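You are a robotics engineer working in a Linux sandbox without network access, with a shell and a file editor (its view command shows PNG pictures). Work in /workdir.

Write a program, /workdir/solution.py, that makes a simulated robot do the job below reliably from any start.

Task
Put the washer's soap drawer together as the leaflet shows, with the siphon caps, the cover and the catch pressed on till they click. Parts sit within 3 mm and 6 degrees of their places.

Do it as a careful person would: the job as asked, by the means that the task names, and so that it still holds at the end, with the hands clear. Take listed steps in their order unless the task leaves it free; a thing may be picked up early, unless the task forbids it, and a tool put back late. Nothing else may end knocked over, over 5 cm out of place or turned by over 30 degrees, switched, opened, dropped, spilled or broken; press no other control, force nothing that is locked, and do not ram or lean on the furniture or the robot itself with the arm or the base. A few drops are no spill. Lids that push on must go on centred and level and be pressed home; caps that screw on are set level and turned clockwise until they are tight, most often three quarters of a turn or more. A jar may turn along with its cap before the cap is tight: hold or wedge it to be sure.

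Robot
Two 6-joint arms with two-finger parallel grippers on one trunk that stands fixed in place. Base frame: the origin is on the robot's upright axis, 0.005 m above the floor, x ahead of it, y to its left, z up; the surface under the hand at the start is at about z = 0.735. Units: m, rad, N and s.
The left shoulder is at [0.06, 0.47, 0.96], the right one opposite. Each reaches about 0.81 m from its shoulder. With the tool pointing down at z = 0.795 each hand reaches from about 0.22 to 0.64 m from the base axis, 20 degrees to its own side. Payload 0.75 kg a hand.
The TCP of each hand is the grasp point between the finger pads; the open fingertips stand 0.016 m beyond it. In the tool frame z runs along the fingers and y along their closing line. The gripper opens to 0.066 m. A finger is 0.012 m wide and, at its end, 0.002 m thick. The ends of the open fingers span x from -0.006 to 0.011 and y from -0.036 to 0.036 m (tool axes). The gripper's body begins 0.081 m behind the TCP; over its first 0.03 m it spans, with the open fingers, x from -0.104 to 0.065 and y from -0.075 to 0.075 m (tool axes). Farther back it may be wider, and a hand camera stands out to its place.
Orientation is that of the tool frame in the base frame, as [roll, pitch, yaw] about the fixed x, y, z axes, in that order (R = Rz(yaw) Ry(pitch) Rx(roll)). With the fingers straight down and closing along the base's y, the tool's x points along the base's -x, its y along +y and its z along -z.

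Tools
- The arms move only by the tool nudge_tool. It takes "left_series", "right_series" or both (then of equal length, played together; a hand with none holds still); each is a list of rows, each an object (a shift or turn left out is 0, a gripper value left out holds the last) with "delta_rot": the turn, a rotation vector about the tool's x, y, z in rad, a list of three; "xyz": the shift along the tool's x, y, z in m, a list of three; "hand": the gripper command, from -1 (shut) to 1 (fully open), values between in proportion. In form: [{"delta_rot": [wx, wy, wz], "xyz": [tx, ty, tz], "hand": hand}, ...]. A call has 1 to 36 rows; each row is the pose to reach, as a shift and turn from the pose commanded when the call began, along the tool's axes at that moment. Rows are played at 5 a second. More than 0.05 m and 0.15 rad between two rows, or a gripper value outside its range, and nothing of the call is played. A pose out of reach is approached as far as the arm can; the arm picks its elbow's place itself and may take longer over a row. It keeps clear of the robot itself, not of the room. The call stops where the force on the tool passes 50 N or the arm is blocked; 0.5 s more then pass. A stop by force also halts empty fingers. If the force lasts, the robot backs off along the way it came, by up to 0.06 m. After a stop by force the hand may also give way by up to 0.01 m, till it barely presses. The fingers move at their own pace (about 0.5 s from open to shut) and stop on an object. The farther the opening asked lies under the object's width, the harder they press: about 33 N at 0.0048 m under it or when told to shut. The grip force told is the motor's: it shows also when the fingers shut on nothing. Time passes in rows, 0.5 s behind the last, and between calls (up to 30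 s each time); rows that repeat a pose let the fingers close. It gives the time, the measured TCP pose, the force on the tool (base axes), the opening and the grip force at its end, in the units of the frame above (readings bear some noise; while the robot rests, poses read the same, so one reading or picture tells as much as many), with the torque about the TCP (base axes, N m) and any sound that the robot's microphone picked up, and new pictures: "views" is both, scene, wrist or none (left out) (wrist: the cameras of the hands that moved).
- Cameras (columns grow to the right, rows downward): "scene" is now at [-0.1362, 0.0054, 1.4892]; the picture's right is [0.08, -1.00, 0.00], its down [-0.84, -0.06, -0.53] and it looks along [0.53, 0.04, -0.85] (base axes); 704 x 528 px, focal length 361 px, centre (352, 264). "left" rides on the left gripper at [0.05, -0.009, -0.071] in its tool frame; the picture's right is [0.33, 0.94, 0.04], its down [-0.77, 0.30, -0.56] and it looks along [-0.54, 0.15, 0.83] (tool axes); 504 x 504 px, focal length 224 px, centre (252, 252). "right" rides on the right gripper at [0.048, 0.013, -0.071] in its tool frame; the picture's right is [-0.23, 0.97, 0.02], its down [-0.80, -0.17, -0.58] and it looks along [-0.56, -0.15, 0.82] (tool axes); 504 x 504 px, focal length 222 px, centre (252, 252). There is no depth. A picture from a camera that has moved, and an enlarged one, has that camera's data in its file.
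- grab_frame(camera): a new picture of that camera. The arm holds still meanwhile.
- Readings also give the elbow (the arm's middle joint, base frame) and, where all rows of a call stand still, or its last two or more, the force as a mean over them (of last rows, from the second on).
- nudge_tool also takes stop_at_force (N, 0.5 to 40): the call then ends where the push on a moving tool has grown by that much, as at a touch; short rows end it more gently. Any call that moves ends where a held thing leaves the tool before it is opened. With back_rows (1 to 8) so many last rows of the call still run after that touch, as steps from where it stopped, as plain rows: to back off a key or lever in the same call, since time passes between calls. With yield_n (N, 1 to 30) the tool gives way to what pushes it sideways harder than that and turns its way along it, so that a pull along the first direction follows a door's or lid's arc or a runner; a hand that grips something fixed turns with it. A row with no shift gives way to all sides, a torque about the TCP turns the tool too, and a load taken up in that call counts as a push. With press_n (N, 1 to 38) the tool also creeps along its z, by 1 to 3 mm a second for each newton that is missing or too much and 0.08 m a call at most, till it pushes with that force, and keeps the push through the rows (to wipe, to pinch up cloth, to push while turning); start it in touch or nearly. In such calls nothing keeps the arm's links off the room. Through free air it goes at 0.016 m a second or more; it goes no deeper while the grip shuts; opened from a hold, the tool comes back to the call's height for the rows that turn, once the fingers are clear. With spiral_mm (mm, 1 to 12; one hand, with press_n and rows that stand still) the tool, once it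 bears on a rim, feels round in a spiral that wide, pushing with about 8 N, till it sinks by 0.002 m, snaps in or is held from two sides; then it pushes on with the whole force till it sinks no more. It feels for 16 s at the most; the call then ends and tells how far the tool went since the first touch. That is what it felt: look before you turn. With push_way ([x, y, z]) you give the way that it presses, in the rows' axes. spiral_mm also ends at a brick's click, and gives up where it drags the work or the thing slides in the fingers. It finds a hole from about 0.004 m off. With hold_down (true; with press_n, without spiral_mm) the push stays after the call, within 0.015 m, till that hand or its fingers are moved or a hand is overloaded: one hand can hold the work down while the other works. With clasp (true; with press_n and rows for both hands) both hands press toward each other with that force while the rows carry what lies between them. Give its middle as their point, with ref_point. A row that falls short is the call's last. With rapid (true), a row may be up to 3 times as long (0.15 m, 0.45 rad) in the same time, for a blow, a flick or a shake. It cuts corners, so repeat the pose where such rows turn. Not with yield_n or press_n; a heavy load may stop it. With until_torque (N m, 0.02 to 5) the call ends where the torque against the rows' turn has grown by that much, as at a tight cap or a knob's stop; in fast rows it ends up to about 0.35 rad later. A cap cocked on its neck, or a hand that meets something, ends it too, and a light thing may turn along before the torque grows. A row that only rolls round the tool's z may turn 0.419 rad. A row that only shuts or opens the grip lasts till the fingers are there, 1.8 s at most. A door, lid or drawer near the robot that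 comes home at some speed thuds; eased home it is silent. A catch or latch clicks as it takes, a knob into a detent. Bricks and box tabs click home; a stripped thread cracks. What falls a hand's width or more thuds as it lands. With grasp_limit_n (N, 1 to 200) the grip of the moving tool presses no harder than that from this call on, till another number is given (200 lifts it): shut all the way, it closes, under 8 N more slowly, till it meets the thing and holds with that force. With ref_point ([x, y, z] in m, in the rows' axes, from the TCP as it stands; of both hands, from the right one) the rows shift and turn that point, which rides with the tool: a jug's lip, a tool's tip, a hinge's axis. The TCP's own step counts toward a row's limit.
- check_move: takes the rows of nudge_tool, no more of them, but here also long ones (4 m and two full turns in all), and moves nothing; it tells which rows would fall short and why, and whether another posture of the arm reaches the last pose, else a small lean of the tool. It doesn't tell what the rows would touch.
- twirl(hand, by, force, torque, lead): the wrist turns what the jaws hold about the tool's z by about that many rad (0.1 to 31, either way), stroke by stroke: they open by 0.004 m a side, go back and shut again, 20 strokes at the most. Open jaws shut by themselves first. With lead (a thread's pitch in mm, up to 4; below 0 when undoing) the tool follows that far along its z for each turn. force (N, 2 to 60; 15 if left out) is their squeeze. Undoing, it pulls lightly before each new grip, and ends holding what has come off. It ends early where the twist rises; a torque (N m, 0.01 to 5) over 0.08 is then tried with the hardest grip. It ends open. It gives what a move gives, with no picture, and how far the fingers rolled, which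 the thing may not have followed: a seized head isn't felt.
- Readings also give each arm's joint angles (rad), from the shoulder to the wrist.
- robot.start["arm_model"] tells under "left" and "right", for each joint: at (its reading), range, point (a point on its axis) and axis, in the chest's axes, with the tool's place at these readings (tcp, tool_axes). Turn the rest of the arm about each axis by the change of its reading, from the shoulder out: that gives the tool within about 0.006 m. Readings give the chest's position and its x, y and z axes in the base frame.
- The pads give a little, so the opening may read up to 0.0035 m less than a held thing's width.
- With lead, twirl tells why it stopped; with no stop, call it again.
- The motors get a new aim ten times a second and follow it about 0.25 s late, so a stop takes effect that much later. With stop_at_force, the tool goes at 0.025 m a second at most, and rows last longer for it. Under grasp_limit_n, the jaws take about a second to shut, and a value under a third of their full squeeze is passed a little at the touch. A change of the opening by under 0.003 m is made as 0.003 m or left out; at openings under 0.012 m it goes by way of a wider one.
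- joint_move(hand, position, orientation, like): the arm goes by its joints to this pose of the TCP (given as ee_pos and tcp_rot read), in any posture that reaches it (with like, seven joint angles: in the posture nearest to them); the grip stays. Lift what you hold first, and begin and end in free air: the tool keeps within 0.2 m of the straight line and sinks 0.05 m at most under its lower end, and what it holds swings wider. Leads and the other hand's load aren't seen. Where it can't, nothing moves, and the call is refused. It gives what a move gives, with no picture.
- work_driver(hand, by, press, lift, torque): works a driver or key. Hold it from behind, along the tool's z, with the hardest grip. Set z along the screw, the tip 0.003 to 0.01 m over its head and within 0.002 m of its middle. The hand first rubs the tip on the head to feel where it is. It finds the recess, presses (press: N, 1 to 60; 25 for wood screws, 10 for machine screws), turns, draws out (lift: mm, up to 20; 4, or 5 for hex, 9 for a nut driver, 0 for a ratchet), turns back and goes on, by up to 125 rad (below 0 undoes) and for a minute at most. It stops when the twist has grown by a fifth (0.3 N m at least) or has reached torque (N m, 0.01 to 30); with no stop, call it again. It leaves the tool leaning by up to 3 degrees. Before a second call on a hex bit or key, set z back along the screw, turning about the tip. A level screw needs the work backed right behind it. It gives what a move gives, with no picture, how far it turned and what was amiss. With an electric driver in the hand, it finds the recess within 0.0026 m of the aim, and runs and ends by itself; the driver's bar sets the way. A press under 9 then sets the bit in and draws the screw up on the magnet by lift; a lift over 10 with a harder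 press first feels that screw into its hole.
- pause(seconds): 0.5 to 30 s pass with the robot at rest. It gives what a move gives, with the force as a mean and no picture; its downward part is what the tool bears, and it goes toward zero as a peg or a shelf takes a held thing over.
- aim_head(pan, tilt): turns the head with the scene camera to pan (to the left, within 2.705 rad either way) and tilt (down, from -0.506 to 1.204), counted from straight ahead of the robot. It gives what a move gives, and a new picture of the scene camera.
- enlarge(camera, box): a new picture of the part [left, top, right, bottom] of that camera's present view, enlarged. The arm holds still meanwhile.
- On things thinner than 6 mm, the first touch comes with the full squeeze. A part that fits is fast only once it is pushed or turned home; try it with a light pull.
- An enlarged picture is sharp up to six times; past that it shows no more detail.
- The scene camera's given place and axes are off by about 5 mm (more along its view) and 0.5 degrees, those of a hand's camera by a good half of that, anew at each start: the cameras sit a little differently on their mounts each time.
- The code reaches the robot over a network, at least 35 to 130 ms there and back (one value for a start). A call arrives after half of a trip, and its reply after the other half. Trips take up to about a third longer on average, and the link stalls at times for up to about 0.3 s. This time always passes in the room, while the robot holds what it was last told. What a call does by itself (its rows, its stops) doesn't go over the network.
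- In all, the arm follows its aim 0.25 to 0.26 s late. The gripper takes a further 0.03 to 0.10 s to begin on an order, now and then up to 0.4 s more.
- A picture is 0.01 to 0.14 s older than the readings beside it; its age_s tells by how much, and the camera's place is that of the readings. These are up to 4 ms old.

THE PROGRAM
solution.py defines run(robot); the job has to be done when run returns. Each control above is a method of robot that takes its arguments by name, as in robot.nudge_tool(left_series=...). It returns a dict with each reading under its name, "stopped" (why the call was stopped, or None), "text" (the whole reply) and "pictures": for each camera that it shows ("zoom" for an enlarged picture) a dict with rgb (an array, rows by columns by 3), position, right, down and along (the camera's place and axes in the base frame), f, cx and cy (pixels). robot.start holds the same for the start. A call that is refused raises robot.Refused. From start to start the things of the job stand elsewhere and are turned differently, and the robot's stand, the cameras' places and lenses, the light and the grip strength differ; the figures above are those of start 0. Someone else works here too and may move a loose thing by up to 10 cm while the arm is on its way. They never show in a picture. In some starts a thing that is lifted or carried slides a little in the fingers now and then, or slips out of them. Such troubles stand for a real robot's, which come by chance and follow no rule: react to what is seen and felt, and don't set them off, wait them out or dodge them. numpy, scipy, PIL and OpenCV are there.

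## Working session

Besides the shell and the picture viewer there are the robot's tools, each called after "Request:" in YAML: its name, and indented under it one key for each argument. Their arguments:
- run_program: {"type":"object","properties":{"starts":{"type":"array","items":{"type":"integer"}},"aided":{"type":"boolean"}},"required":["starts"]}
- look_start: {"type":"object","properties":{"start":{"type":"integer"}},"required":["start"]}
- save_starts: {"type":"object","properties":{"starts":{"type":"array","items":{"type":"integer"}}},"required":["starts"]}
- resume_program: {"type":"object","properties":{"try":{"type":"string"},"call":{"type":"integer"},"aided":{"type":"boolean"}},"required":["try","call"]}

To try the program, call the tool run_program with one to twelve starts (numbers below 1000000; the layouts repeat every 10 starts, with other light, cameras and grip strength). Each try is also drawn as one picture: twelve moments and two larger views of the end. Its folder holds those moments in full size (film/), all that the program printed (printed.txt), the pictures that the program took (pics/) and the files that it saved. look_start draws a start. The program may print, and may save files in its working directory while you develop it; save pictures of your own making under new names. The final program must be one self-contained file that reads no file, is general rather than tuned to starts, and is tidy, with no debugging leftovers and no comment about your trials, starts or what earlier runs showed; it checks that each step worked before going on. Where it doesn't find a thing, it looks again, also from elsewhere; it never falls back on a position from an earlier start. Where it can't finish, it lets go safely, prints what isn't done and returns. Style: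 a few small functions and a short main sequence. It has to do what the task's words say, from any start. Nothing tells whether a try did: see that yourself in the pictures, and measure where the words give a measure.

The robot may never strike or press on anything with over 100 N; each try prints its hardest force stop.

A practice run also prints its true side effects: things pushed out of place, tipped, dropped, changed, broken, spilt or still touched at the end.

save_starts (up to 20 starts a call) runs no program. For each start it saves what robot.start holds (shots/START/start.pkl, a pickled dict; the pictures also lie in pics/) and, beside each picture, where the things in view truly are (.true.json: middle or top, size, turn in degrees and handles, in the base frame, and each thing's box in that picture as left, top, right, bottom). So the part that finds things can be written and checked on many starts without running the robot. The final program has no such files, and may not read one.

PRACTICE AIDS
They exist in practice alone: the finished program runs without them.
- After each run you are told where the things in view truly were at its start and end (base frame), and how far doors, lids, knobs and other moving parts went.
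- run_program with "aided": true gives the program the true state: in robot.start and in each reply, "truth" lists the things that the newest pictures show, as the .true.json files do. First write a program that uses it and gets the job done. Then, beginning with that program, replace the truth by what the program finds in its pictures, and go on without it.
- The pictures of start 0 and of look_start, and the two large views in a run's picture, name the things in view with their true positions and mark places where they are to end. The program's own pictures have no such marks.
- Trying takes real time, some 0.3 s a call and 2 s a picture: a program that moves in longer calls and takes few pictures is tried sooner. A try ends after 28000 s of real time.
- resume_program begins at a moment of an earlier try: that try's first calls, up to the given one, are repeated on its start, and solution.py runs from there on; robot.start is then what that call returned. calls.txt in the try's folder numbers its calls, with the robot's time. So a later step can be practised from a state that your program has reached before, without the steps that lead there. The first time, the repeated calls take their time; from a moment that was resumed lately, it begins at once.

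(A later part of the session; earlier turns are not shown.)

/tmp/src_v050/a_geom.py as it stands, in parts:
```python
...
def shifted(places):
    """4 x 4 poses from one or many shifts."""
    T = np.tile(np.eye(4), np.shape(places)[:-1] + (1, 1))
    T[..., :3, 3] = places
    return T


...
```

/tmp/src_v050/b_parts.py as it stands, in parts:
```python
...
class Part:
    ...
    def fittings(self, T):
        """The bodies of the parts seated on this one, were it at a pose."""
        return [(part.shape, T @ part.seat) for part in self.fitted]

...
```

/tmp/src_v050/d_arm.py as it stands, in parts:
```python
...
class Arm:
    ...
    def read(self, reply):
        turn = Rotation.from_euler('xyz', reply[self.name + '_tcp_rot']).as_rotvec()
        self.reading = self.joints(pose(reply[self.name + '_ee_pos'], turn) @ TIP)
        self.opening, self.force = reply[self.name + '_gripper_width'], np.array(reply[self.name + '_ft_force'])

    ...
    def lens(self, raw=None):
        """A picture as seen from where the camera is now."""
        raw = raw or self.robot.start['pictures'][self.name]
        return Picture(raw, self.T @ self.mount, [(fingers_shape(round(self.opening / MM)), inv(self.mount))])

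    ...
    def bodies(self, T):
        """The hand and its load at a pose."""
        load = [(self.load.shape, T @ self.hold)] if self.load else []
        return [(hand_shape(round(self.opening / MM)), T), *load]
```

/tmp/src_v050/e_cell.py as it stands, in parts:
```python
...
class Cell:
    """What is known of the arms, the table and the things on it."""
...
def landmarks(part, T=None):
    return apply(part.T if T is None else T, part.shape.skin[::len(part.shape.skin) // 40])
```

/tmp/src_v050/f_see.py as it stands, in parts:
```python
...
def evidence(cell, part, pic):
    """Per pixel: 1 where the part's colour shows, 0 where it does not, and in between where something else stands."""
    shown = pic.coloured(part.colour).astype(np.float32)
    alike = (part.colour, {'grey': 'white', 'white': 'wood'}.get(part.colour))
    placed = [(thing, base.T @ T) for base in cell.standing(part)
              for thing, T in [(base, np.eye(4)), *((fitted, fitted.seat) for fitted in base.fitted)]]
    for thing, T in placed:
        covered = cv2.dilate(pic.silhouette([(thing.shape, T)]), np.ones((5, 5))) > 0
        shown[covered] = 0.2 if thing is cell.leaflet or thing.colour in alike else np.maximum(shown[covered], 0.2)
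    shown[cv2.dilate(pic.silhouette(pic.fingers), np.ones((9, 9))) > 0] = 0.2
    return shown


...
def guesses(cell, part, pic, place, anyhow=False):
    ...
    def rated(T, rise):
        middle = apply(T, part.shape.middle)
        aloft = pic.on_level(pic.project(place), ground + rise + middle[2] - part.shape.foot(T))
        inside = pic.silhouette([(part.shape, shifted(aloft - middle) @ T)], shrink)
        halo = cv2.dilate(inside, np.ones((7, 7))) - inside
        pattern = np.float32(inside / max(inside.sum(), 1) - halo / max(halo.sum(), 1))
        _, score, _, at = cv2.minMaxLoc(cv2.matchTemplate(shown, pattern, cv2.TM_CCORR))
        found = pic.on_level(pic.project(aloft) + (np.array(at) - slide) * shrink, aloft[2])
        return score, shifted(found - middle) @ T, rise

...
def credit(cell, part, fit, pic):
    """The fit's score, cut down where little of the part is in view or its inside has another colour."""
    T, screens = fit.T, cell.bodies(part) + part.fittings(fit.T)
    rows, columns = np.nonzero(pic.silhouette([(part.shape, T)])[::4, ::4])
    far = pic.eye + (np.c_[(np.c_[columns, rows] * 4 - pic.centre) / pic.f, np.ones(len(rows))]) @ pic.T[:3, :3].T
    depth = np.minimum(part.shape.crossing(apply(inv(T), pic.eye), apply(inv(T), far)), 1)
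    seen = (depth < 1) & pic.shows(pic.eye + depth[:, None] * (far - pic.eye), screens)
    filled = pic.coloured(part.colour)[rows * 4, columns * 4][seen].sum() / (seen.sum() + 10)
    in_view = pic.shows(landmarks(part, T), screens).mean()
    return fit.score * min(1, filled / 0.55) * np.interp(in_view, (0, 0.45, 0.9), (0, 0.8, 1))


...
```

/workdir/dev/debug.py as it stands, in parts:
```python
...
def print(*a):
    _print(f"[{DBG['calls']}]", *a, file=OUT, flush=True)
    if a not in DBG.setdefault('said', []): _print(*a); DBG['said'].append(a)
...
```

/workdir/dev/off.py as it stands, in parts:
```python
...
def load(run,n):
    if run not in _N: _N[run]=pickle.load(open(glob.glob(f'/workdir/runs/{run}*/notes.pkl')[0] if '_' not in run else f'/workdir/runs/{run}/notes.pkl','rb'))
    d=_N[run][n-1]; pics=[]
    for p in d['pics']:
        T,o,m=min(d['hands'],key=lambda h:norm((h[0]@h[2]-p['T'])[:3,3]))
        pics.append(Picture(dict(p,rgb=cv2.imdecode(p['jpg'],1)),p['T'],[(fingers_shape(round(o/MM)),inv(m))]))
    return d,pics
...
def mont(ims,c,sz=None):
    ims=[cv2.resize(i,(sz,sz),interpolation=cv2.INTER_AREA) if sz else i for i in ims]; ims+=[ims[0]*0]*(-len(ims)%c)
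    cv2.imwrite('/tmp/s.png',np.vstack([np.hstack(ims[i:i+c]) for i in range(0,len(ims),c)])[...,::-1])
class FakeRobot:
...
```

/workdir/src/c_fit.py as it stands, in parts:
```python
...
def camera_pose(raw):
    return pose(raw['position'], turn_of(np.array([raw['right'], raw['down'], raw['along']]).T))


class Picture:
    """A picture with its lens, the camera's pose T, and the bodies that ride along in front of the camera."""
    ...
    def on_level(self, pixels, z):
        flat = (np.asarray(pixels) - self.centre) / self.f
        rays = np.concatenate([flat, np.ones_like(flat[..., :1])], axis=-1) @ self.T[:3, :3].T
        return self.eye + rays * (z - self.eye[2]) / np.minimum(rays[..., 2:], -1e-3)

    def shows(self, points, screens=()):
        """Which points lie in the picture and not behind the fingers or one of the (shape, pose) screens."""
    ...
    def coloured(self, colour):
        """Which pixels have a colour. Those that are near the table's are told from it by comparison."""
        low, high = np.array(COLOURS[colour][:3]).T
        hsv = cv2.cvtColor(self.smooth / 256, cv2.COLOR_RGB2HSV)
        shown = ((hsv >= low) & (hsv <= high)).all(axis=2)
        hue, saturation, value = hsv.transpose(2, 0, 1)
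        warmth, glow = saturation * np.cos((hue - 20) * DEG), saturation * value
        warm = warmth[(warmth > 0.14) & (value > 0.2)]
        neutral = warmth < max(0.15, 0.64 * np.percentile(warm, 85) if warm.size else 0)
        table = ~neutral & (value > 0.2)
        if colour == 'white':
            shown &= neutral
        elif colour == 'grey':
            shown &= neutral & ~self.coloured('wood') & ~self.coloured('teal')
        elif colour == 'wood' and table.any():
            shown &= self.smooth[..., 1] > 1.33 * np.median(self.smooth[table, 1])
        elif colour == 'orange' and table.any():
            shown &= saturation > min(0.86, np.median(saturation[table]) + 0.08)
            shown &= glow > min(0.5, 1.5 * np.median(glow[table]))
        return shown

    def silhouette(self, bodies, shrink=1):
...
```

```bash
cd /workdir && cat > dev/catchcol.py <<'EOF'
exec(open('/workdir/dev/off.py').read())
import json,os
R=[]
for s in sorted(map(int,os.listdir('shots'))):
    cell=Cell(FakeRobot(s))
    for arm in cell.arms:
        tr=json.load(open(f'shots/{s}/pics/000_{arm.name}.true.json'))['things']; pic=arm.lens()
        hsv=cv2.cvtColor(pic.smooth/256,cv2.COLOR_RGB2HSV); fing=cv2.dilate(pic.silhouette(pic.fingers),np.ones((15,15)))
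        g=pic.on_level(np.stack(np.meshgrid(np.arange(504),np.arange(504)),-1),.74); free=(fing==0)&(g[...,0]>.25)&(g[...,0]<.62)&(abs(g[...,1])<.45)
        for t in tr:
            if 'box' in t: b=np.clip(np.array(t['box'])+[-4,-4,4,4],0,504); free[b[1]:b[3],b[0]:b[2]]=False
        for t in tr:
            if t['name']!='drawer catch' or 'box' not in t: continue
            b=np.array(t['box'])
            if b.min()<3 or b.max()>500: continue
            x,y=(b[:2]+b[2:])//2; w,h=np.maximum((b[2:]-b[:2])//4,1)
            if fing[b[1]:b[3],b[0]:b[2]].any(): continue
            m=np.zeros((504,504),bool); m[y-h:y+h+1,x-w:x+w+1]=1
            col=pic.coloured('orange')
            R.append([s,arm.side,col[m].mean(),col[free].mean()*100,*np.median(hsv[m],axis=0),*np.median(hsv[free],axis=0),*np.percentile(hsv[free][:,1:],99.5,axis=0)])
R=np.array(R); print(len(R))
print(R[R[:,2].argsort()][:10]); print(R[(R[:,5]-R[:,8]).argsort()][:10]); print(R[(R[:,6]/R[:,9]).argsort()][:6]);print(R[(-R[:,3]).argsort()][:6])
EOF
python3 dev/catchcol.py
```

```text
93
[[ 109.      1.      0.33    0.     24.15    0.48    0.83   38.09    0.51    0.45    0.63    0.63]
 [5527.      1.      0.37    0.     18.55    0.81    0.76   31.7     0.71    0.44    0.86    0.55]
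 [ 169.      1.      0.41    0.     35.91    0.54    0.89   29.05    0.49    0.41    0.56    0.54]
 [ 139.      1.      0.62    0.     18.24    0.62    0.84    6.26    0.39    0.47    0.44    0.61]
 [ 124.     -1.      0.67    0.     25.2     0.86    0.77   33.86    0.76    0.44    0.88    0.54]
 [ 178.     -1.      0.68    0.     40.93    0.69    0.98   38.43    0.58    0.8     0.65    0.92]
 [ 118.      1.      0.72    0.     37.87    0.83    0.91   28.46    0.61    0.6     0.73    0.71]
 [ 119.      1.      0.73    0.     21.14    0.73    0.85   12.84    0.47    0.47    0.54    0.63]
 [  18.     -1.      0.78    0.     49.68    0.73    0.98   39.63    0.59    0.69    0.67    0.85]
 [   8.      1.      0.78    0.     34.43    0.8     0.85   16.49    0.49    0.54    0.6     0.68]]
[[ 109.      1.      0.33    0.     24.15    0.48    0.83   38.09    0.51    0.45    0.63    0.63]
 [ 169.      1.      0.41    0.     35.91    0.54    0.89   29.05    0.49    0.41    0.56    0.54]
 [5527.      1.      0.37    0.     18.55    0.81    0.76   31.7     0.71    0.44    0.86    0.55]
 [ 124.     -1.      0.67    0.     25.2     0.86    0.77   33.86    0.76    0.44    0.88    0.54]
 [ 178.     -1.      0.68    0.     40.93    0.69    0.98   38.43    0.58    0.8     0.65    0.92]
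 [ 126.     -1.      0.83    0.     24.      0.83    0.92   33.77    0.72    0.49    0.8     0.57]
 [  18.     -1.      0.78    0.     49.68    0.73    0.98   39.63    0.59    0.69    0.67    0.85]
 [  11.     -1.      0.93    0.     26.26    0.69    0.99   17.02    0.56    0.53    0.7     0.63]
 [   6.     -1.      0.92    0.     26.87    0.84    0.73   30.26    0.69    0.42    0.79    0.49]
 [ 167.      1.      0.79    0.      9.71    0.77    0.58   29.47    0.59    0.41    0.77    0.49]]
[[177.     1.     1.     0.    19.18   0.98   0.72  14.38   0.45   0.59   0.54   0.76]
 [178.    -1.     0.68   0.    40.93   0.69   0.98  38.43   0.58   0.8    0.65   0.92]
 [137.     1.     1.     0.    29.21   0.69   0.74   5.51   0.22   0.57   0.33   0.68]
 [210.    -1.     1.     0.    26.38   0.79   0.85   8.09   0.4    0.63   0.44   0.78]
 [168.    -1.     0.96   0.    38.     0.7    0.99  11.     0.51   0.73   0.56   0.91]
 [157.     1.     1.     0.    13.55   0.8    0.8  357.74   0.33   0.59   0.41   0.7 ]]
[[ 1.   -1.    1.    0.   35.29  0.83  0.99 32.72  0.65  0.6   0.76  0.73]
 [ 2.   -1.    1.    0.   24.4   0.91  0.84 33.91  0.48  0.37  0.57  0.46]
 [ 3.   -1.    1.    0.   35.88  0.9   0.95 25.39  0.55  0.46  0.65  0.64]
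 [ 4.   -1.    1.    0.   20.3   0.63  0.75 16.63  0.42  0.44  0.5   0.54]
 [ 6.   -1.    0.92  0.   26.87  0.84  0.73 30.26  0.69  0.42  0.79  0.49]
 [ 7.    1.    1.    0.   26.65  0.79  0.79  7.27  0.28  0.5   0.36  0.6 ]]
```

```bash
cd /workdir && cat > dev/boardcol.py <<'EOF'
exec(open('/workdir/dev/off.py').read())
import json,os
R=[]
for s in sorted(map(int,os.listdir('shots'))):
    cell=Cell(FakeRobot(s))
    for arm in cell.arms:
        tr=json.load(open(f'shots/{s}/pics/000_{arm.name}.true.json'))['things']; pic=arm.lens()
        hsv=cv2.cvtColor(pic.smooth/256,cv2.COLOR_RGB2HSV); fing=cv2.dilate(pic.silhouette(pic.fingers),np.ones((15,15)))
        g=pic.on_level(np.stack(np.meshgrid(np.arange(504),np.arange(504)),-1),.74); free=(fing==0)&(g[...,0]>.25)&(g[...,0]<.62)&(abs(g[...,1])<.45)
        other=fing==0
        for t in tr:
            if 'box' in t:
                b=np.clip(np.array(t['box'])+[-4,-4,4,4],0,504); free[b[1]:b[3],b[0]:b[2]]=False
                if t['name']=='drawer catch': other[b[1]:b[3],b[0]:b[2]]=False
        for t in tr:
            if t['name']!='slotted board' or 'box' not in t: continue
            b=np.clip(np.array(t['box']),0,504)
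            m=np.zeros((504,504),bool); m[b[1]:b[3],b[0]:b[2]]=1; m&=other
            tb=np.median(hsv[free],axis=0); m&=(hsv[...,2]>1.25*tb[2])&(hsv[...,0]<70)
            if m.sum()<300: continue
            R.append([s,arm.side,*np.median(hsv[m],axis=0),np.percentile(hsv[m][:,1],97),*tb])
R=np.array(R); print(len(R))
print(R[(-R[:,5]).argsort()][:14]); print(R[(R[:,7]-R[:,5]).argsort()][:6])
EOF
python3 dev/boardcol.py; python3 - <<'EOF'
import cv2,glob,numpy as np
ims=[cv2.resize(cv2.imread(glob.glob(f'/workdir/runs/053_start5527/pics/{n}*.png')[0]),(400,400)) for n in ('067','071','083')]
cv2.imwrite('/tmp/s.png',np.hstack(ims))
EOF
```

```text
218
[[145.     1.    31.94   0.62   0.76   0.69  24.51   0.64   0.41]
 [162.    -1.    35.55   0.55   0.85   0.68  26.52   0.66   0.48]
 [110.     1.    32.19   0.56   0.91   0.67  19.83   0.63   0.51]
 [122.     1.    42.39   0.57   0.79   0.67  17.41   0.5    0.46]
 [166.     1.    27.56   0.56   0.63   0.67  30.24   0.7    0.35]
 [111.     1.    34.15   0.22   0.64   0.66  32.57   0.68   0.36]
 [141.    -1.    38.21   0.52   0.81   0.66  33.84   0.58   0.48]
 [131.    -1.    39.37   0.53   0.94   0.65  38.93   0.58   0.46]
 [131.     1.    40.11   0.54   0.81   0.65  41.36   0.6    0.36]
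 [124.    -1.    34.28   0.53   0.71   0.64  33.86   0.76   0.44]
 [204.     1.    28.41   0.49   0.94   0.63  14.41   0.54   0.42]
 [  6.    -1.    35.98   0.54   0.65   0.63  30.26   0.69   0.42]
 [142.    -1.    38.16   0.5    0.78   0.63  28.74   0.55   0.46]
 [156.     1.    32.33   0.52   0.67   0.62   8.25   0.5    0.45]]
[[112.    -1.    35.93   0.47   0.85   0.59   5.96   0.38   0.47]
 [112.     1.    43.88   0.52   0.79   0.62  15.46   0.41   0.45]
 [103.     1.    44.78   0.32   0.59   0.49  11.1    0.29   0.42]
 [ 19.    -1.    52.59   0.34   0.9    0.47  11.69   0.28   0.61]
 [151.    -1.    35.86   0.4    0.83   0.53   9.98   0.35   0.45]
 [122.    -1.    49.76   0.45   0.71   0.59  20.4    0.41   0.36]]
```

View /tmp/s.png

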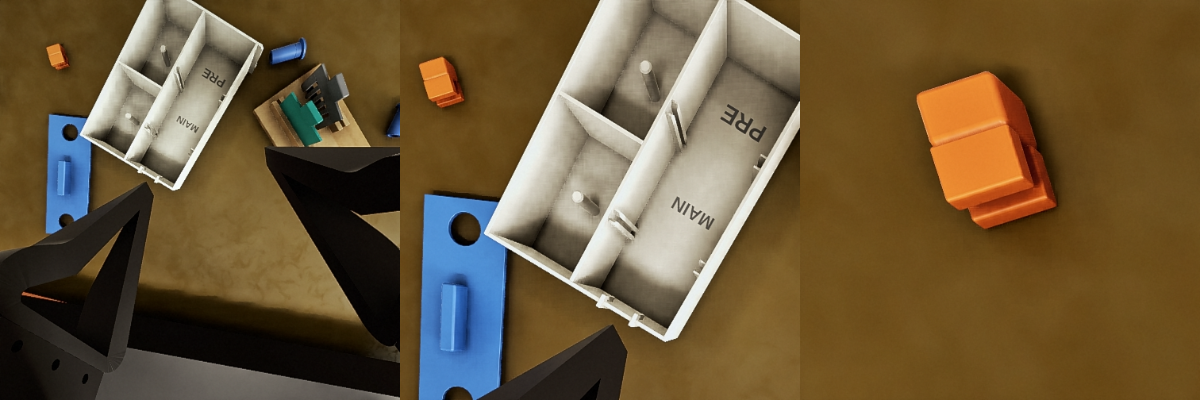

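```bash
cd /workdir && python3 - <<'EOF'
import re
p='src/c_fit.py'; s=open(p).read()
old='''            shown &= saturation > min(0.86, np.median(saturation[table]) + 0.08)
            shown &= glow > min(0.5, 1.5 * np.median(glow[table]))
'''
new='''            brighter, purer = glow > 1.5 * np.median(glow[table]), np.median(saturation[table]) + 0.08
            shown &= brighter & (saturation > min(0.68, purer)) | (glow > 0.5) & (saturation > min(0.86, purer))
'''
assert old in s; open(p,'w').write(s.replace(old,new))
EOF
python3 dev/catchcol.py | sed -n '1,8p;28,40p'; python3 - <<'EOF'
exec(open('/workdir/dev/off.py').read())
import json
def raw(run,n):
    f=glob.glob(f'/workdir/runs/{run}/pics/{n}*.json')[0]; d=json.load(open(f)); d['rgb']=cv2.imread(f[:-4]+'png')[...,::-1].copy(); return d
ims=[]
for n in ('067','071','083'):
    r=raw('053_start5527',n); p=Picture(r,camera_pose(r)); ims+=[np.dstack([p.coloured('orange')*255]*3).astype(np.uint8)]
mont(ims,3,300)
EOF
```

```text
93
[[ 109.      1.      0.33    0.     24.15    0.48    0.83   38.09    0.51    0.45    0.63    0.63]
 [ 169.      1.      0.41    0.     35.91    0.54    0.89   29.05    0.49    0.41    0.56    0.54]
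 [ 139.      1.      0.62    0.     18.24    0.62    0.84    6.26    0.39    0.47    0.44    0.61]
 [ 178.     -1.      0.68    0.     40.93    0.69    0.98   38.43    0.58    0.8     0.65    0.92]
 [ 119.      1.      0.73    0.     21.14    0.73    0.85   12.84    0.47    0.47    0.54    0.63]
 [ 118.      1.      0.75    0.     37.87    0.83    0.91   28.46    0.61    0.6     0.73    0.71]
 [  18.     -1.      0.78    0.     49.68    0.73    0.98   39.63    0.59    0.69    0.67    0.85]
[[ 1.   -1.    1.    0.   35.29  0.83  0.99 32.72  0.65  0.6   0.76  0.73]
 [ 2.   -1.    1.    0.   24.4   0.91  0.84 33.91  0.48  0.37  0.57  0.46]
 [ 3.   -1.    1.    0.   35.88  0.9   0.95 25.39  0.55  0.46  0.65  0.64]
 [ 4.   -1.    1.    0.   20.3   0.63  0.75 16.63  0.42  0.44  0.5   0.54]
 [ 6.   -1.    0.94  0.   26.87  0.84  0.73 30.26  0.69  0.42  0.79  0.49]
 [ 7.    1.    1.    0.   26.65  0.79  0.79  7.27  0.28  0.5   0.36  0.6 ]]
```

View /tmp/s.png

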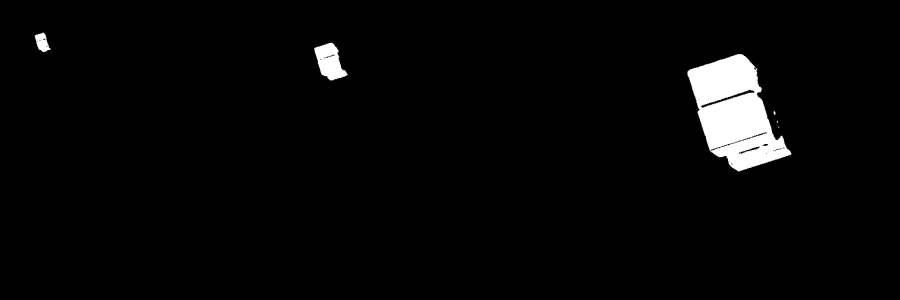

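```bash
cd /workdir && cat src/h_handle.py src/i_seat.py src/j_main.py
```

```text
# ---------------------------------------------------------------- taking and putting down

def measure(cell, part, poses, pics, doubt, sure=0.8):
    """The part's fit near one of the poses; it is sought farther off where it does not fit well there."""
    def rival(starts, spread, tries):
        far = best_fit(part, starts, pics, np.add(doubt, spread), 0.01, screens, tries, 0.64)
        far = best_fit(part, [far.T], pics, (2, 2, 3, 3), 0.003, screens, 6, 0.75)
        return far if far.score > max(fit.score + 0.08, 0.45) and far.support > fit.support else fit

    screens = cell.bodies(part) + [body for arm in cell.arms for body in arm.bodies(arm.T)[1:] if arm.load is not part]
    shape, tilt = part.shape, min(10, 0.5 / part.shape.reach)
    fit = best_fit(part, poses, pics, doubt, max(doubt[:2]) * 1.5 * MM, screens, 8, sure)
    if fit.score < 0.55:
        fit = rival(poses, (6, 0, 0, 6) if part is cell.shell else (6, 6, tilt, tilt), 12)
    if fit.score < sure and (shape.slender or part is cell.shell):  # long edges also match when it has slid along them
        steps = np.linspace(-0.8, 0.8, 19) * shape.reach
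        fit = rival(fit.T @ shifted(np.outer(steps, shape.lengthwise)), (6, 0, 0, 0), 1)
    note('measure', part, None, fit, 'moved', (apply(fit.T, part.shape.middle) - apply(poses[0], part.shape.middle)) / MM, turn_of(fit.T @ inv(poses[0])) / DEG)
    return fit


def relocate(cell, arm, part, doubt, pics=None, sure=0.8):
    """Measures a resting part anew from where the camera is; tells how far it is from where it was."""
    pics, before = pics or [arm.close_up(landmarks(part), 3 * doubt[0] * MM)], part.middle
    fits = [measure(cell, part, [part.T @ T], pics, doubt, sure) for T in part.likenesses]
    fit = max(fits, key=lambda fit: fit.score + 0.04 * (fit is fits[0]))
    if fit.score < part.least_score:
        raise part.lost('is not where it was')
    part.T = fit.T
    return norm(part.middle - before)


def regard_load(cell, arm, pic=None, other_holds=()):
    """Measures how the part sits in the hand."""
    part, T = arm.load, arm.T @ arm.hold
    pic = pic or arm.close_up(landmarks(part, T), 0.012)
    fit = measure(cell, part, [T, *(arm.T @ hold for hold in other_holds)], [pic], (2, 2, 3, 3))
    if fit.score < 0.22 or arm.opening < EMPTY:
        raise Setback(f'the {part.name} does not sit in the hand as it should')
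    part.T, arm.hold = fit.T, inv(arm.T) @ fit.T


def grip(cell, move):
    """Closes the hand on a part, measuring it anew on the way in."""
    def tool(back):
        return part.levelled(part.T)[0] @ move.grasp @ shifted(-Z * back)

    def check(doubt):
        relocate(cell, arm, part, doubt)
        if norm((tool(0) - planned)[:3, 3]) > 0.02 or norm(turn_of(tool(0) @ inv(planned)) * [2, 2, 1]) > 10 * DEG:
            raise Setback(f'the {part.name} does not lie as planned')

    part, arm = move.part, move.arm
    planned = tool(0)
    park(cell, cell.other(arm))
    arm.set_opening(move.opening + 0.014)
    travel(cell, arm, tool(0.06))
    check((6, 4, 3, 6))
    part.grasp_costs[move.kind] += 1.5                  # so that a grasp that fails is not tried for ever
    arm.go(tool(0.028))
    check((2, 2, 2, 2))
    arm.set_opening(move.opening)
    arm.go(tool(0.018))
    for back in (0.012, 0.006, 0):
        arm.shift((tool(back) - arm.T)[:3, 3])
        if norm((tool(back) - arm.T)[:3, 3]) > 0.0055:
            raise part.lost('does not let the fingers get around it')
    note('at grasp', part, None, None, (inv(tool(0)) @ arm.T)[:3, 3] / MM)
    arm.set_opening(0)
    note('closed', part, None, None, arm.opening / MM, move.opening / MM)
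    if not max(EMPTY, move.opening - (0.014 if move.final else 0.028)) < arm.opening < move.opening - 0.003:
        raise part.lost('is not between the fingers')


def take(cell, move):
    """Grips a part, lifts it and checks that it is in the hand."""
    grip(cell, move)
    arm = move.arm
    arm.load, arm.hold = move.part, inv(move.grasp)
    arm.shift(Z * 0.025)
    regard_load(cell, arm, other_holds=inv(line(move.grasp, move.square, 0.03)))


def release(arm):
    """Takes the load off the arm, opens a little and backs out along the fingers."""
    arm.unload()
    arm.load = None
    arm.set_opening(arm.opening + 0.011)
    arm.shift(-0.035 * arm.T[:3, 2])


def slide(cell, move):
    """Drags the shell along the table with its weight eased, since a stretched arm cannot lift it."""
    grip(cell, move)
    shell, arm = move.part, move.arm
    hold = inv(arm.T) @ shell.T
    way = [*shifted(Z * 0.01) @ sliding_way(shell.T, move.place), shifted(-Z * 0.002) @ move.place]
    arm.follow(way @ inv(hold), free=False)
    shell.T = arm.T @ hold
    note('slid', None, None, None, (shell.T - move.place)[:3, 3] / MM, arm.force)
    release(arm)
    if norm((shell.T - move.place)[:2, 3]) > 0.02:
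        raise shell.lost('has not slid along')
    relocate(cell, arm, shell, (6, 4, 3, 4))


def put_down(cell, arm, place=None):
    """Lays the load on the table: at the place given, if the hand gets it there as it holds it now."""
    def within_reach():
        tool = shifted(Z * 4 * MM) @ place @ inv(arm.hold)
        return posture_costs(cell, tool, arm.opening)[cell.arms.index(arm)] < np.inf

    if place is None or not within_reach():
        place = laying_place(cell, arm)
    travel(cell, arm, shifted(Z * 0.025) @ place @ inv(arm.hold), 0.025)
    with contextlib.suppress(Setback):
        regard_load(cell, arm)
    with contextlib.suppress(Setback):                  # a stop on the way down means that it has landed
        arm.go(shifted(Z * 0.012) @ place @ inv(arm.hold), step=0.005)
        for level in (0.005, -0.003):
            if arm.force[2] < 15:
                arm.shift(place[:3, 3] + Z * level - (arm.T @ arm.hold)[:3, 3], free=level > 0)
    note('down', None, None, None, (arm.T @ arm.hold - place)[:3, 3] / MM)
    cell.settle(arm.load, arm.T @ arm.hold)
    arm.load.times_laid += 1
    release(arm)


def write_off(cell, arm):
    """Forgets a load that has slipped out of the hand. If it was right over its seat, it is looked for there first."""
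    part, shell, arm.load = arm.load, cell.shell, None
    if shell.T is not None and part not in shell.fitted and norm((part.T - shell.T @ part.seat)[:2, 3]) < 0.008:
        shell.fitted.append(part)
    part.forget()


def recover(cell):
    """After a setback: lays down what a hand still holds, and backs out of the work."""
    for arm in cell.arms:
        if arm.load:
            arm.shift(Z * 0.02)
            arm.load.T = arm.T @ arm.hold
        if arm.load and arm.opening < EMPTY:
            write_off(cell, arm)
        elif arm.load:
            put_down(cell, arm)
        elif arm.grip == -1 and arm.opening >= EMPTY:
            release(arm)
        elif arm.T[2, 3] < cell.table + 0.1:
            arm.shift(-0.03 * arm.T[:3, 2])


# ---------------------------------------------------------------- seating the parts

GUIDED = 0.022                                          # from this depth on, its guides lead a part home by themselves


def sight(cell, eye, part):
    """Measures the shell and a part at its seat with one arm's camera, so that the arm's errors cancel."""
    shell, other = cell.shell, cell.other(eye)
    holder = other if other.load else eye
    pics = [eye.close_up(landmarks(part, holder.T @ holder.hold if holder.load else shell.T @ part.seat), 0.02),
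            eye.close_up(landmarks(shell), 0.01)]
    for pic in pics:
        pic.riders.append((hand_shape(round(other.opening / MM)), inv(pic.T) @ other.T))
    if relocate(cell, eye, shell, (5, 4, 1.5, 3), pics, 0.7) > 0.025:
        raise Setback('the shell has moved')
    if holder.load:
        regard_load(cell, holder, pics[0])
    else:
        poses = [shell.T @ part.seat] + [part.T] * (part.T is not None)
        fit = measure(cell, part, poses, pics[:1], (1, 5, 2, 2))
        part.T = fit.T if fit.score > 0.3 else None
    note('sight', part, None, None, eye.name, *(state(cell, holder, part) if part.T is not None else []))


def watch(cell, eye, part):
    """Takes a camera to where it sees the shell and a part's seat from the side."""
    shell = cell.shell
    side = np.array([0.7, 0.3, 0] if abs(part.seat[1, 3]) > 0.08 else [0.3, 0.65, 0]) + DICE.normal(0, 0.15, 3)
    side *= np.sign(apply(inv(shell.T), eye.shoulder))
    points = np.vstack([landmarks(shell), landmarks(part, shifted(Z * part.entry) @ shell.T @ part.seat)])
    view(cell, eye, points, 0.24, Z + shell.T[:3, :3] @ side, [shell, part])


def misplacement(cell, part, T):
    """How far a pose of the part is from its seat: the shift in the shell's axes, and the angle."""
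    T = inv(cell.shell.T @ part.seat) @ T
    tilt = np.arccos(min(T[2, 2], 1))
    return T[:3, 3], tilt if len(part.twins) > 2 else norm(turn_of(T @ part.twins), axis=1).min()


def cocked(cell, part):
    """Whether a part at its seat is tilted so much that one side of it has caught on the rim."""
    return misplacement(cell, part, part.T)[1] * part.shape.reach > 0.006


def steer(cell, arm, offset, free=True, wiggle=0.0):
    """Shifts the load toward an offset from its seat, wiggling it by an angle; returns the offset that it gets to."""
    place = apply(cell.shell.T @ arm.load.seat, offset)
    goal = shifted(place - (arm.target @ arm.hold)[:3, 3]) @ arm.target
    turns = np.array([0, 1, 1, -1, -1, 0.5, 0.5, -0.4, -0.4, 0] if wiggle else [0]) * wiggle
    arm.go(*(about(place, Z * turn) @ goal for turn in turns), step=0.008, free=free)
    note('steer', None, None, None, offset / MM, *state(cell, arm, arm.load)[:2])
    return misplacement(cell, arm.load, arm.T @ arm.hold)[0]


def perched(cell, eye, part):
    """The offset and angle of a load that sticks. On the rim its height is known, which tells its distance."""
    sight(cell, eye, part)
    offset, angle = misplacement(cell, part, part.T)
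    ray = apply(inv(cell.shell.T @ part.seat), (eye.T @ eye.mount)[:3, 3]) - offset
    return offset - ray / ray[2] * np.clip(offset[2] - part.entry, 0, 0.005), angle


def feel_in(cell, arm, eye):
    """Lowers the load with a light push, rubbing it about wherever it sticks; tells whether it has gone in."""
    part, aside, wiggle, rubs = arm.load, np.zeros(3), 0, 0
    soft = (inv(cell.shell.T) @ arm.frames(arm.q)[0])[:3, 1]  # the way in which the arm yields most
    *beside, height = steer(cell, arm, Z * (part.entry + 0.003))
    if norm(beside) > 0.005:
        return False
    top, anchor = arm.T[2, 3], cell.shell.middle
    while not arm.snapped and height > part.entry - part.travel:
        depth = 0.005 if height > part.entry - 0.008 else min(0.01, height + 0.004)
        before, height = height, steer(cell, arm, aside + Z * (height - depth), False, wiggle)[2]
        if height < before - 1.5 * MM:
            aside, wiggle, rubs = aside * 0.7, 0, max(0, rubs - 1)
            continue
        offset, angle = perched(cell, eye, part)
        push = np.sign(DICE.normal(0, 0.5 * MM, 3) - offset) * [1, 1, 0]
        aside += MM * (0.7 * push + 1.5 * soft * (soft @ push) - Z * (arm.force[2] < 1.5))
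        wiggle = DICE.choice(BOTH) * min(2 * DEG, 0.003 / part.shape.reach)
        height, rubs = misplacement(cell, part, part.T)[0][2], rubs + 1
        dragging = norm(cell.shell.middle - anchor) > 0.008
        if rubs > 12 or angle > 4 * DEG or dragging:
            break
    sight(cell, eye, part)
    depth = min(part.entry - misplacement(cell, part, part.T)[0][2] + 0.5 * MM, top - arm.T[2, 3])
    return arm.snapped or depth > GUIDED or depth > part.travel - MM and not cocked(cell, part)


def insert(cell, arm):
    """Brings the load over its seat, lets it in and lets go."""
    def hovering(gap):
        return shifted(Z * (part.travel + gap)) @ seat_poses(cell, part)[twin] @ inv(arm.hold)

    part, twin, arm.snapped = arm.load, seating_twin(cell, arm), False
    travel(cell, arm, hovering(0.03), 0.03)
    regard_load(cell, arm)
    eye = arm
    for attempt in range(4):
        if attempt >= 2 or part.shape.reach > 0.08:    # a large part hides too much from its own hand's camera
            eye = cell.other(arm)
            watch(cell, eye, part)
        sight(cell, eye, part)
        for gap in (0.018, 0.009):
            arm.go(hovering(gap))
            sight(cell, eye, part)
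        if feel_in(cell, arm, eye):
            cell.shell.fitted.append(part)
            release(arm)
            part.snapped, part.presses = arm.snapped, 0
            return
        steer(cell, arm, Z * (part.entry + 0.03))
    raise Setback(f'the {part.name} does not go in')


def hover_over(cell, part):
    """Brings the hand that is best placed upright over a part on the shell, with the shell in its view."""
    def drawbacks(index):
        a, i = divmod(index, len(tools))
        lenses[a].T = above[i] @ cell.arms[a].mount
        return hand_crowding(tools[i], 0, cell.bodies(part)) + 2 * (1 - lenses[a].shows(landmarks(cell.shell)).mean())

    top, lenses = apply(cell.shell.T @ part.seat, part.top), [arm.lens() for arm in cell.arms]
    tools = chains([shifted(top)], spins(12), turned(Y, np.array([180, 170, 160]) * DEG), spins(24))
    above = shifted(Z * 0.04) @ tools
    costs = np.concatenate([np.maximum(arm.strain(tools), arm.strain(above)) + 60 * (1 + tools[:, 2, 2])
                            + 0.2 * abs(arm.joints(tools) - arm.q).sum(axis=1) for arm in cell.arms])
    best = cheapest(costs + DICE.uniform(0, 0.3, len(costs)), drawbacks)
    if best is None:
        raise Setback(f'no hand gets on top of the {part.name}')
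    arm = cell.arms[best // len(tools)]
    park(cell, cell.other(arm))
    arm.set_opening(0.04)
    travel(cell, arm, above[best % len(tools)], 0.05)
    return arm


def press(cell, arm, part):
    """Pushes on the part's top with shut fingers, harder and harder, till it snaps."""
    top = apply(part.T, part.top)
    arm.set_opening(0)
    arm.snapped = False
    for gap in (0.015, 0.006, 0):
        arm.shift(top + Z * gap - arm.T[:3, 3], free=gap > 0)
    touching = arm.aim
    way = -Z + 0.8 * (cell.shell.middle - top) * [1, 1, 0]  # a little inward, so that the shell cannot tip
    for force in range(6, 49 if part.clicks else 15, 4):
        arm.play([touching + arm.lean(way * force)] * 2)
        note('press', None, None, None, force, (arm.T[:3, 3] - top) / MM, arm.force)
        if arm.snapped or norm(arm.force) > (25 if part.snapped else 39):
            break
    arm.play(np.linspace(arm.aim, touching, 4))
    part.snapped, part.presses = part.snapped or arm.snapped, part.presses + 1
    arm.shift(Z * 0.035)
    arm.set_opening(0.04)


def in_place(cell, eye, part):
    """Whether a part on the shell is all the way in; None if it does not show on its seat at all."""
    sight(cell, eye, part)
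    shift, angle = misplacement(cell, part, part.T) if part.T is not None else (np.ones(3), 1)
    if norm(shift[:2]) > 0.005 or angle > 12 * DEG:
        return None
    return bool(max(norm(shift[:2]), shift[2]) < 0.0025 and angle < 5 * DEG)


def inspect(cell, part):
    """Checks a part on the shell from the side; one that neither camera finds there counts as loose again."""
    for eye in nearest_first(cell):
        park(cell, cell.other(eye))
        watch(cell, eye, part)
        if (verdict := in_place(cell, eye, part)) is not None:
            return verdict
    cell.shell.fitted.remove(part)
    part.last_seen, part.snapped = cell.shell.middle, False
    raise Setback(f'the {part.name} is not on its seat')


def finish(cell, part):
    """Presses a part home where it needs that, and checks that it sits in its place."""
    if part.clicks or not inspect(cell, part):
        arm = hover_over(cell, part)
        verdict = in_place(cell, arm, part)
        if verdict is False and not part.snapped and (cocked(cell, part) or part.presses >= 2):
            cell.shell.fitted.remove(part)
            raise Setback(f'the {part.name} is jammed and has to be put in anew')
        if verdict is not None:
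            press(cell, arm, part)
        if not (part.clicks and in_place(cell, arm, part) or inspect(cell, part)):
            raise Setback(f'the {part.name} has not gone home')
        if part.clicks and not part.snapped and part.presses < 3:
            raise Setback(f'the {part.name} has not clicked')
    part.done = True


# ---------------------------------------------------------------- the job

def survey(cell):
    """Finds the things on the table. This only counts if the shell has stayed put, or it could pass for one of them."""
    shell, others = cell.shell, [thing for thing in cell.things if thing not in (cell.leaflet, cell.shell)]
    for thing in others:
        thing.T = None
    find_leaflet(cell)
    require(cell, [shell])
    search(cell, others)
    arm = nearest_first(cell)[0]
    park(cell, cell.other(arm))
    view(cell, arm, landmarks(shell), 0.26, skip=[shell])
    return relocate(cell, arm, shell, (5, 4, 1.5, 3)) < 0.012


def advance(cell, part):
    """Takes the next step toward having the part in its place; tells whether it is there."""
    require(cell, [cell.shell] if part in cell.shell.fitted else [cell.shell, part])
    if move := station_move(cell):
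        slide(cell, move)
    elif part in cell.shell.fitted:
        finish(cell, part)
    else:
        move = seating_move(cell, part)
        take(cell, move)
        if move.final:
            insert(cell, move.arm)
        else:
            put_down(cell, move.arm, move.place)
    return part.done


def withdraw(cell):
    """Lets go of everything and takes both hands clear."""
    recover(cell)
    for arm in cell.arms:
        park(cell, arm)
    return True


def persist(cell, tries, step, *arguments):
    """Repeats a step till it tells that it is through, recovering from setbacks in between."""
    shaken = False
    for _ in range(tries):
        try:
            if shaken:
                recover(cell)
            shaken = False
            if step(cell, *arguments):
                return True
        except Setback as setback:
            print(f'Setback: {setback}.')
            shaken = True
    return False


def run(robot):
    cell = Cell(robot)
    if persist(cell, 3, calibrate) and persist(cell, 4, survey):
        for part in cell.loose:
            if not persist(cell, 18, advance, part):
                break
    persist(cell, 3, withdraw)
    left = [part.name for part in cell.loose if not part.done]
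    print(f"Not done: {', '.join(left)}." if left else 'The soap drawer is assembled.')
```

```bash
cd /workdir && python3 - <<'EOF'
p='src/f_see.py'; s=open(p).read()
def rep(a,b):
    global s
    assert s.count(a)==1,a; s=s.replace(a,b)
rep('''    shown = pic.coloured(part.colour).astype(np.float32)
    alike = (part.colour, {'grey': 'white', 'white': 'wood'}.get(part.colour))
''','''    colours = {thing.colour for thing in (part, *part.fitted)}
    shown = np.any([pic.coloured(colour) for colour in colours], axis=0).astype(np.float32)
    alike = (*colours, {'grey': 'white', 'white': 'wood'}.get(part.colour))
''')
rep('''        inside = pic.silhouette([(part.shape, shifted(aloft - middle) @ T)], shrink)
''','''        there = shifted(aloft - middle) @ T
        inside = pic.silhouette([(part.shape, there), *part.fittings(there)], shrink)
''')
rep('''    in_view = pic.shows(landmarks(part, T), screens).mean()
''','''    in_view = pic.shows(landmarks(part, T), cell.bodies(part)).mean()
''')
open(p,'w').write(s)
EOF
grep calibrated runs/054_start5528/out.txt | head -2; ls runs/053_start5528/pics | grep png | awk -F_ '$1>=600' | tr '\n' ' ' | cut -c1-1500; cat dev/mk.sh; sed -n 1,75p src/d_arm.py
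```

```text
[35] calibrated  [ 0.92  0.16 -0.19 -2.91 -0.75  1.3  -0.23  0.66 -0.97  0.2  -0.49 -0.62] [1.06 0.55 0.03 0.74 1.66] [0.69 0.86 0.69 1.53 1.07 1.13 1.21 0.98 0.79 0.94 2.5  0.86 0.86 2.24]
1000_zoom.png 1001_zoom.png 1002_zoom.png 1005_left.png 1006_zoom.png 1007_zoom.png 1008_zoom.png 1010_left.png 1011_zoom.png 1012_zoom.png 1016_left.png 1017_zoom.png 1019_left.png 1020_zoom.png 1024_right.png 1025_zoom.png 1026_zoom.png 1028_right.png 1029_zoom.png 1030_zoom.png 1031_zoom.png 1035_left.png 1036_zoom.png 1038_left.png 1039_zoom.png 1040_zoom.png 1041_zoom.png 1044_left.png 1045_zoom.png 1048_right.png 1049_zoom.png 1050_zoom.png 1051_zoom.png 1053_right.png 1054_zoom.png 1055_zoom.png 1056_zoom.png 1058_right.png 1059_zoom.png 1060_zoom.png 1061_zoom.png 1063_right.png 1064_zoom.png 1065_zoom.png 1068_left.png 1069_zoom.png 1070_zoom.png 1071_zoom.png 1075_left.png 1076_zoom.png 1077_zoom.png 1078_zoom.png 1080_left.png 1081_zoom.png 1082_zoom.png 1084_left.png 1085_zoom.png 1086_zoom.png 1087_zoom.png 1090_right.png 1091_zoom.png 1094_left.png 1095_zoom.png 1096_zoom.png 1097_zoom.png 1100_right.png 1101_zoom.png 1102_zoom.png 1103_zoom.png 1105_right.png 1106_zoom.png 1107_zoom.png 1108_zoom.png 1111_left.png 1112_zoom.png 1113_zoom.png 1114_zoom.png 1116_left.png 1117_zoom.png 1118_zoom.png 1121_right.png 1122_zoom.png 1123_zoom.png 1125_right.png 1126_zoom.png 1127_zoom.png 1129_zoom.png 1132_left.png 1133_zoom.png 1135_left.png 1136_zoom.png 1137_zoom.png 1138_zoom.png 1140_left.png 1141_zoom.png 1144_right.png 1145_zoom.png 1146_zoom.png 1147_zoom.png 1149_right.png 1150_zoom.png 1151_zoom.png 1152_zoom.png 1155_right.png 1156_zoom.png 1157_zoom.png 11
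cd /workdir; cat src/*.py dev/debug.py ${1:-dev/main.py} > solution.py; python3 -c "import ast;ast.parse(open('solution.py').read())" && echo built
# ---------------------------------------------------------------- the arms

UPPER_ARM, FOREARM, PALM = 0.30593, 0.29992, 0.19971
TIP = shifted([0.003, 0, 0.0155])                       # the middle between the fingertips, from the TCP
JOINT_LOW, JOINT_HIGH = np.array([[-2.0, -0.9, 0.22, -2.2, 0.25, -3.0], [2.0, 1.41, 2.5, 2.2, 2.15, 3.0]])
LIMIT_COSTS, LIMIT_SPANS = np.array([[2, 2, 4, 2, 2, 2], [0.15, 0.15, 0.3, 0.15, 0.15, 0.15]])
STIFFNESS = np.array([43, 265, 227, 78, 37, 10.4])      # N m / rad
STICTION = np.array([0.17, 0.76, 0.3, 0.14, 0.15, 0.14]) * DEG  # how far each joint trails its command
SAG = np.array([0, 0.45, -0.1, 0, 0, 0]) * DEG
WIDEST, EMPTY = 0.066, 0.001                            # openings: the widest, and that of fingers shut on nothing


def finger_hulls(opening, sections):
    return [hull([(x, side * (opening / 2 + y), z) for z, xs, ys in sections for x in xs for y in ys], 0.01)
            for side in (1, -1)]


FINGER = [(0, (-5, 5), (0, 1.6)), (-50, (-23.5, 14.6), (5.2, 24.2))]
KNUCKLE = [FINGER[1], (-60, (-27, 25), (6.3, 27)), (-97, (-27, 25), (7, 27))]


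@functools.lru_cache(maxsize=None)
def fingers_shape(opening):
    return Shape(finger_hulls(opening, FINGER) + finger_hulls(opening, KNUCKLE), 3)


@functools.lru_cache(maxsize=None)
def hand_shape(opening):
    """The fingers at an opening in mm and, with a margin, the rail, camera, bracket and wrist."""
    bracket = hull((x, y, z) for x, z in ((-30, -125), (-72, -116), (-107, -120), (-120, -150), (-30, -180))
                   for y in (-23, 23))
    bulk = [box((-27, 32), (-75, 75), (-122, -96)), box((30, 64), (-28, 28), (-116, -86)), bracket,
            box((-36, 36), (-36, 36), (-255, -120))]
    return Shape(finger_hulls(opening, FINGER + KNUCKLE) + [hull(corners, 6) for corners, _ in bulk], 3)


@functools.lru_cache(maxsize=None)
def bite_shape(opening):
    """The room between the fingertips."""
    return Shape([box((-2, 2), (-opening / 2 - 0.1, opening / 2 + 0.1), (-12, -2))], 1.5)


class Arm:
    """One arm. Poses are those of the fingertips, corrected for the offsets of the joints' readings."""

    def __init__(self, robot, name, side):
        self.robot, self.name, self.side = robot, name, side
        self.shoulder = np.array([0.06, 0.47 * side, 0.96])
        self.home = np.array([0.1 * side, 0, 1.6, 0, 1.5, 0])
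        self.offsets, self.lead, self.grip = np.zeros(6), np.zeros(6), 1.0
        self.snapped = False                            # whether a snap was heard since this was last cleared
        self.load = self.hold = None                    # the part in the hand, and its pose there
        self.read(robot.start)
        self.mount = inv(self.T) @ camera_pose(robot.start['pictures'][name])
        self.relax()

    def frames(self, q):
        links = [shifted(self.shoulder) @ turned(Z, q[0]), turned(Y, q[1]), shifted(Z * UPPER_ARM) @ turned(Y, q[2]),
                 shifted(Z * FOREARM) @ turned(Z, q[3]), turned(Y, q[4]), turned(Z, q[5]), shifted(Z * PALM) @ TIP]
        return list(itertools.accumulate(links, np.matmul))

    def forward(self, q):
        return self.frames(q)[-1]

    def joints(self, T):
        T = T @ inv(TIP)
        wrist = T[..., :3, 3] - T[..., :3, 2] * PALM - self.shoulder
        reach, waist = norm(wrist, axis=-1), np.arctan2(wrist[..., 1], wrist[..., 0])
        bend = np.arccos(np.clip((reach ** 2 - UPPER_ARM ** 2 - FOREARM ** 2) / (2 * UPPER_ARM * FOREARM), -1, 0.99))
        lift = np.arccos(wrist[..., 2] / reach) - np.arctan2(FOREARM * np.sin(bend), UPPER_ARM + FOREARM * np.cos(bend))
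        M = turned(Y, -lift - bend) @ turned(Z, -waist) @ T
        return np.stack([waist, lift, bend, np.arctan2(M[..., 1, 2], M[..., 0, 2]),
                         np.arccos(np.clip(M[..., 2, 2], -1, 1)), np.arctan2(M[..., 2, 1], -M[..., 2, 0])], axis=-1)

    def strain(self, T):
```

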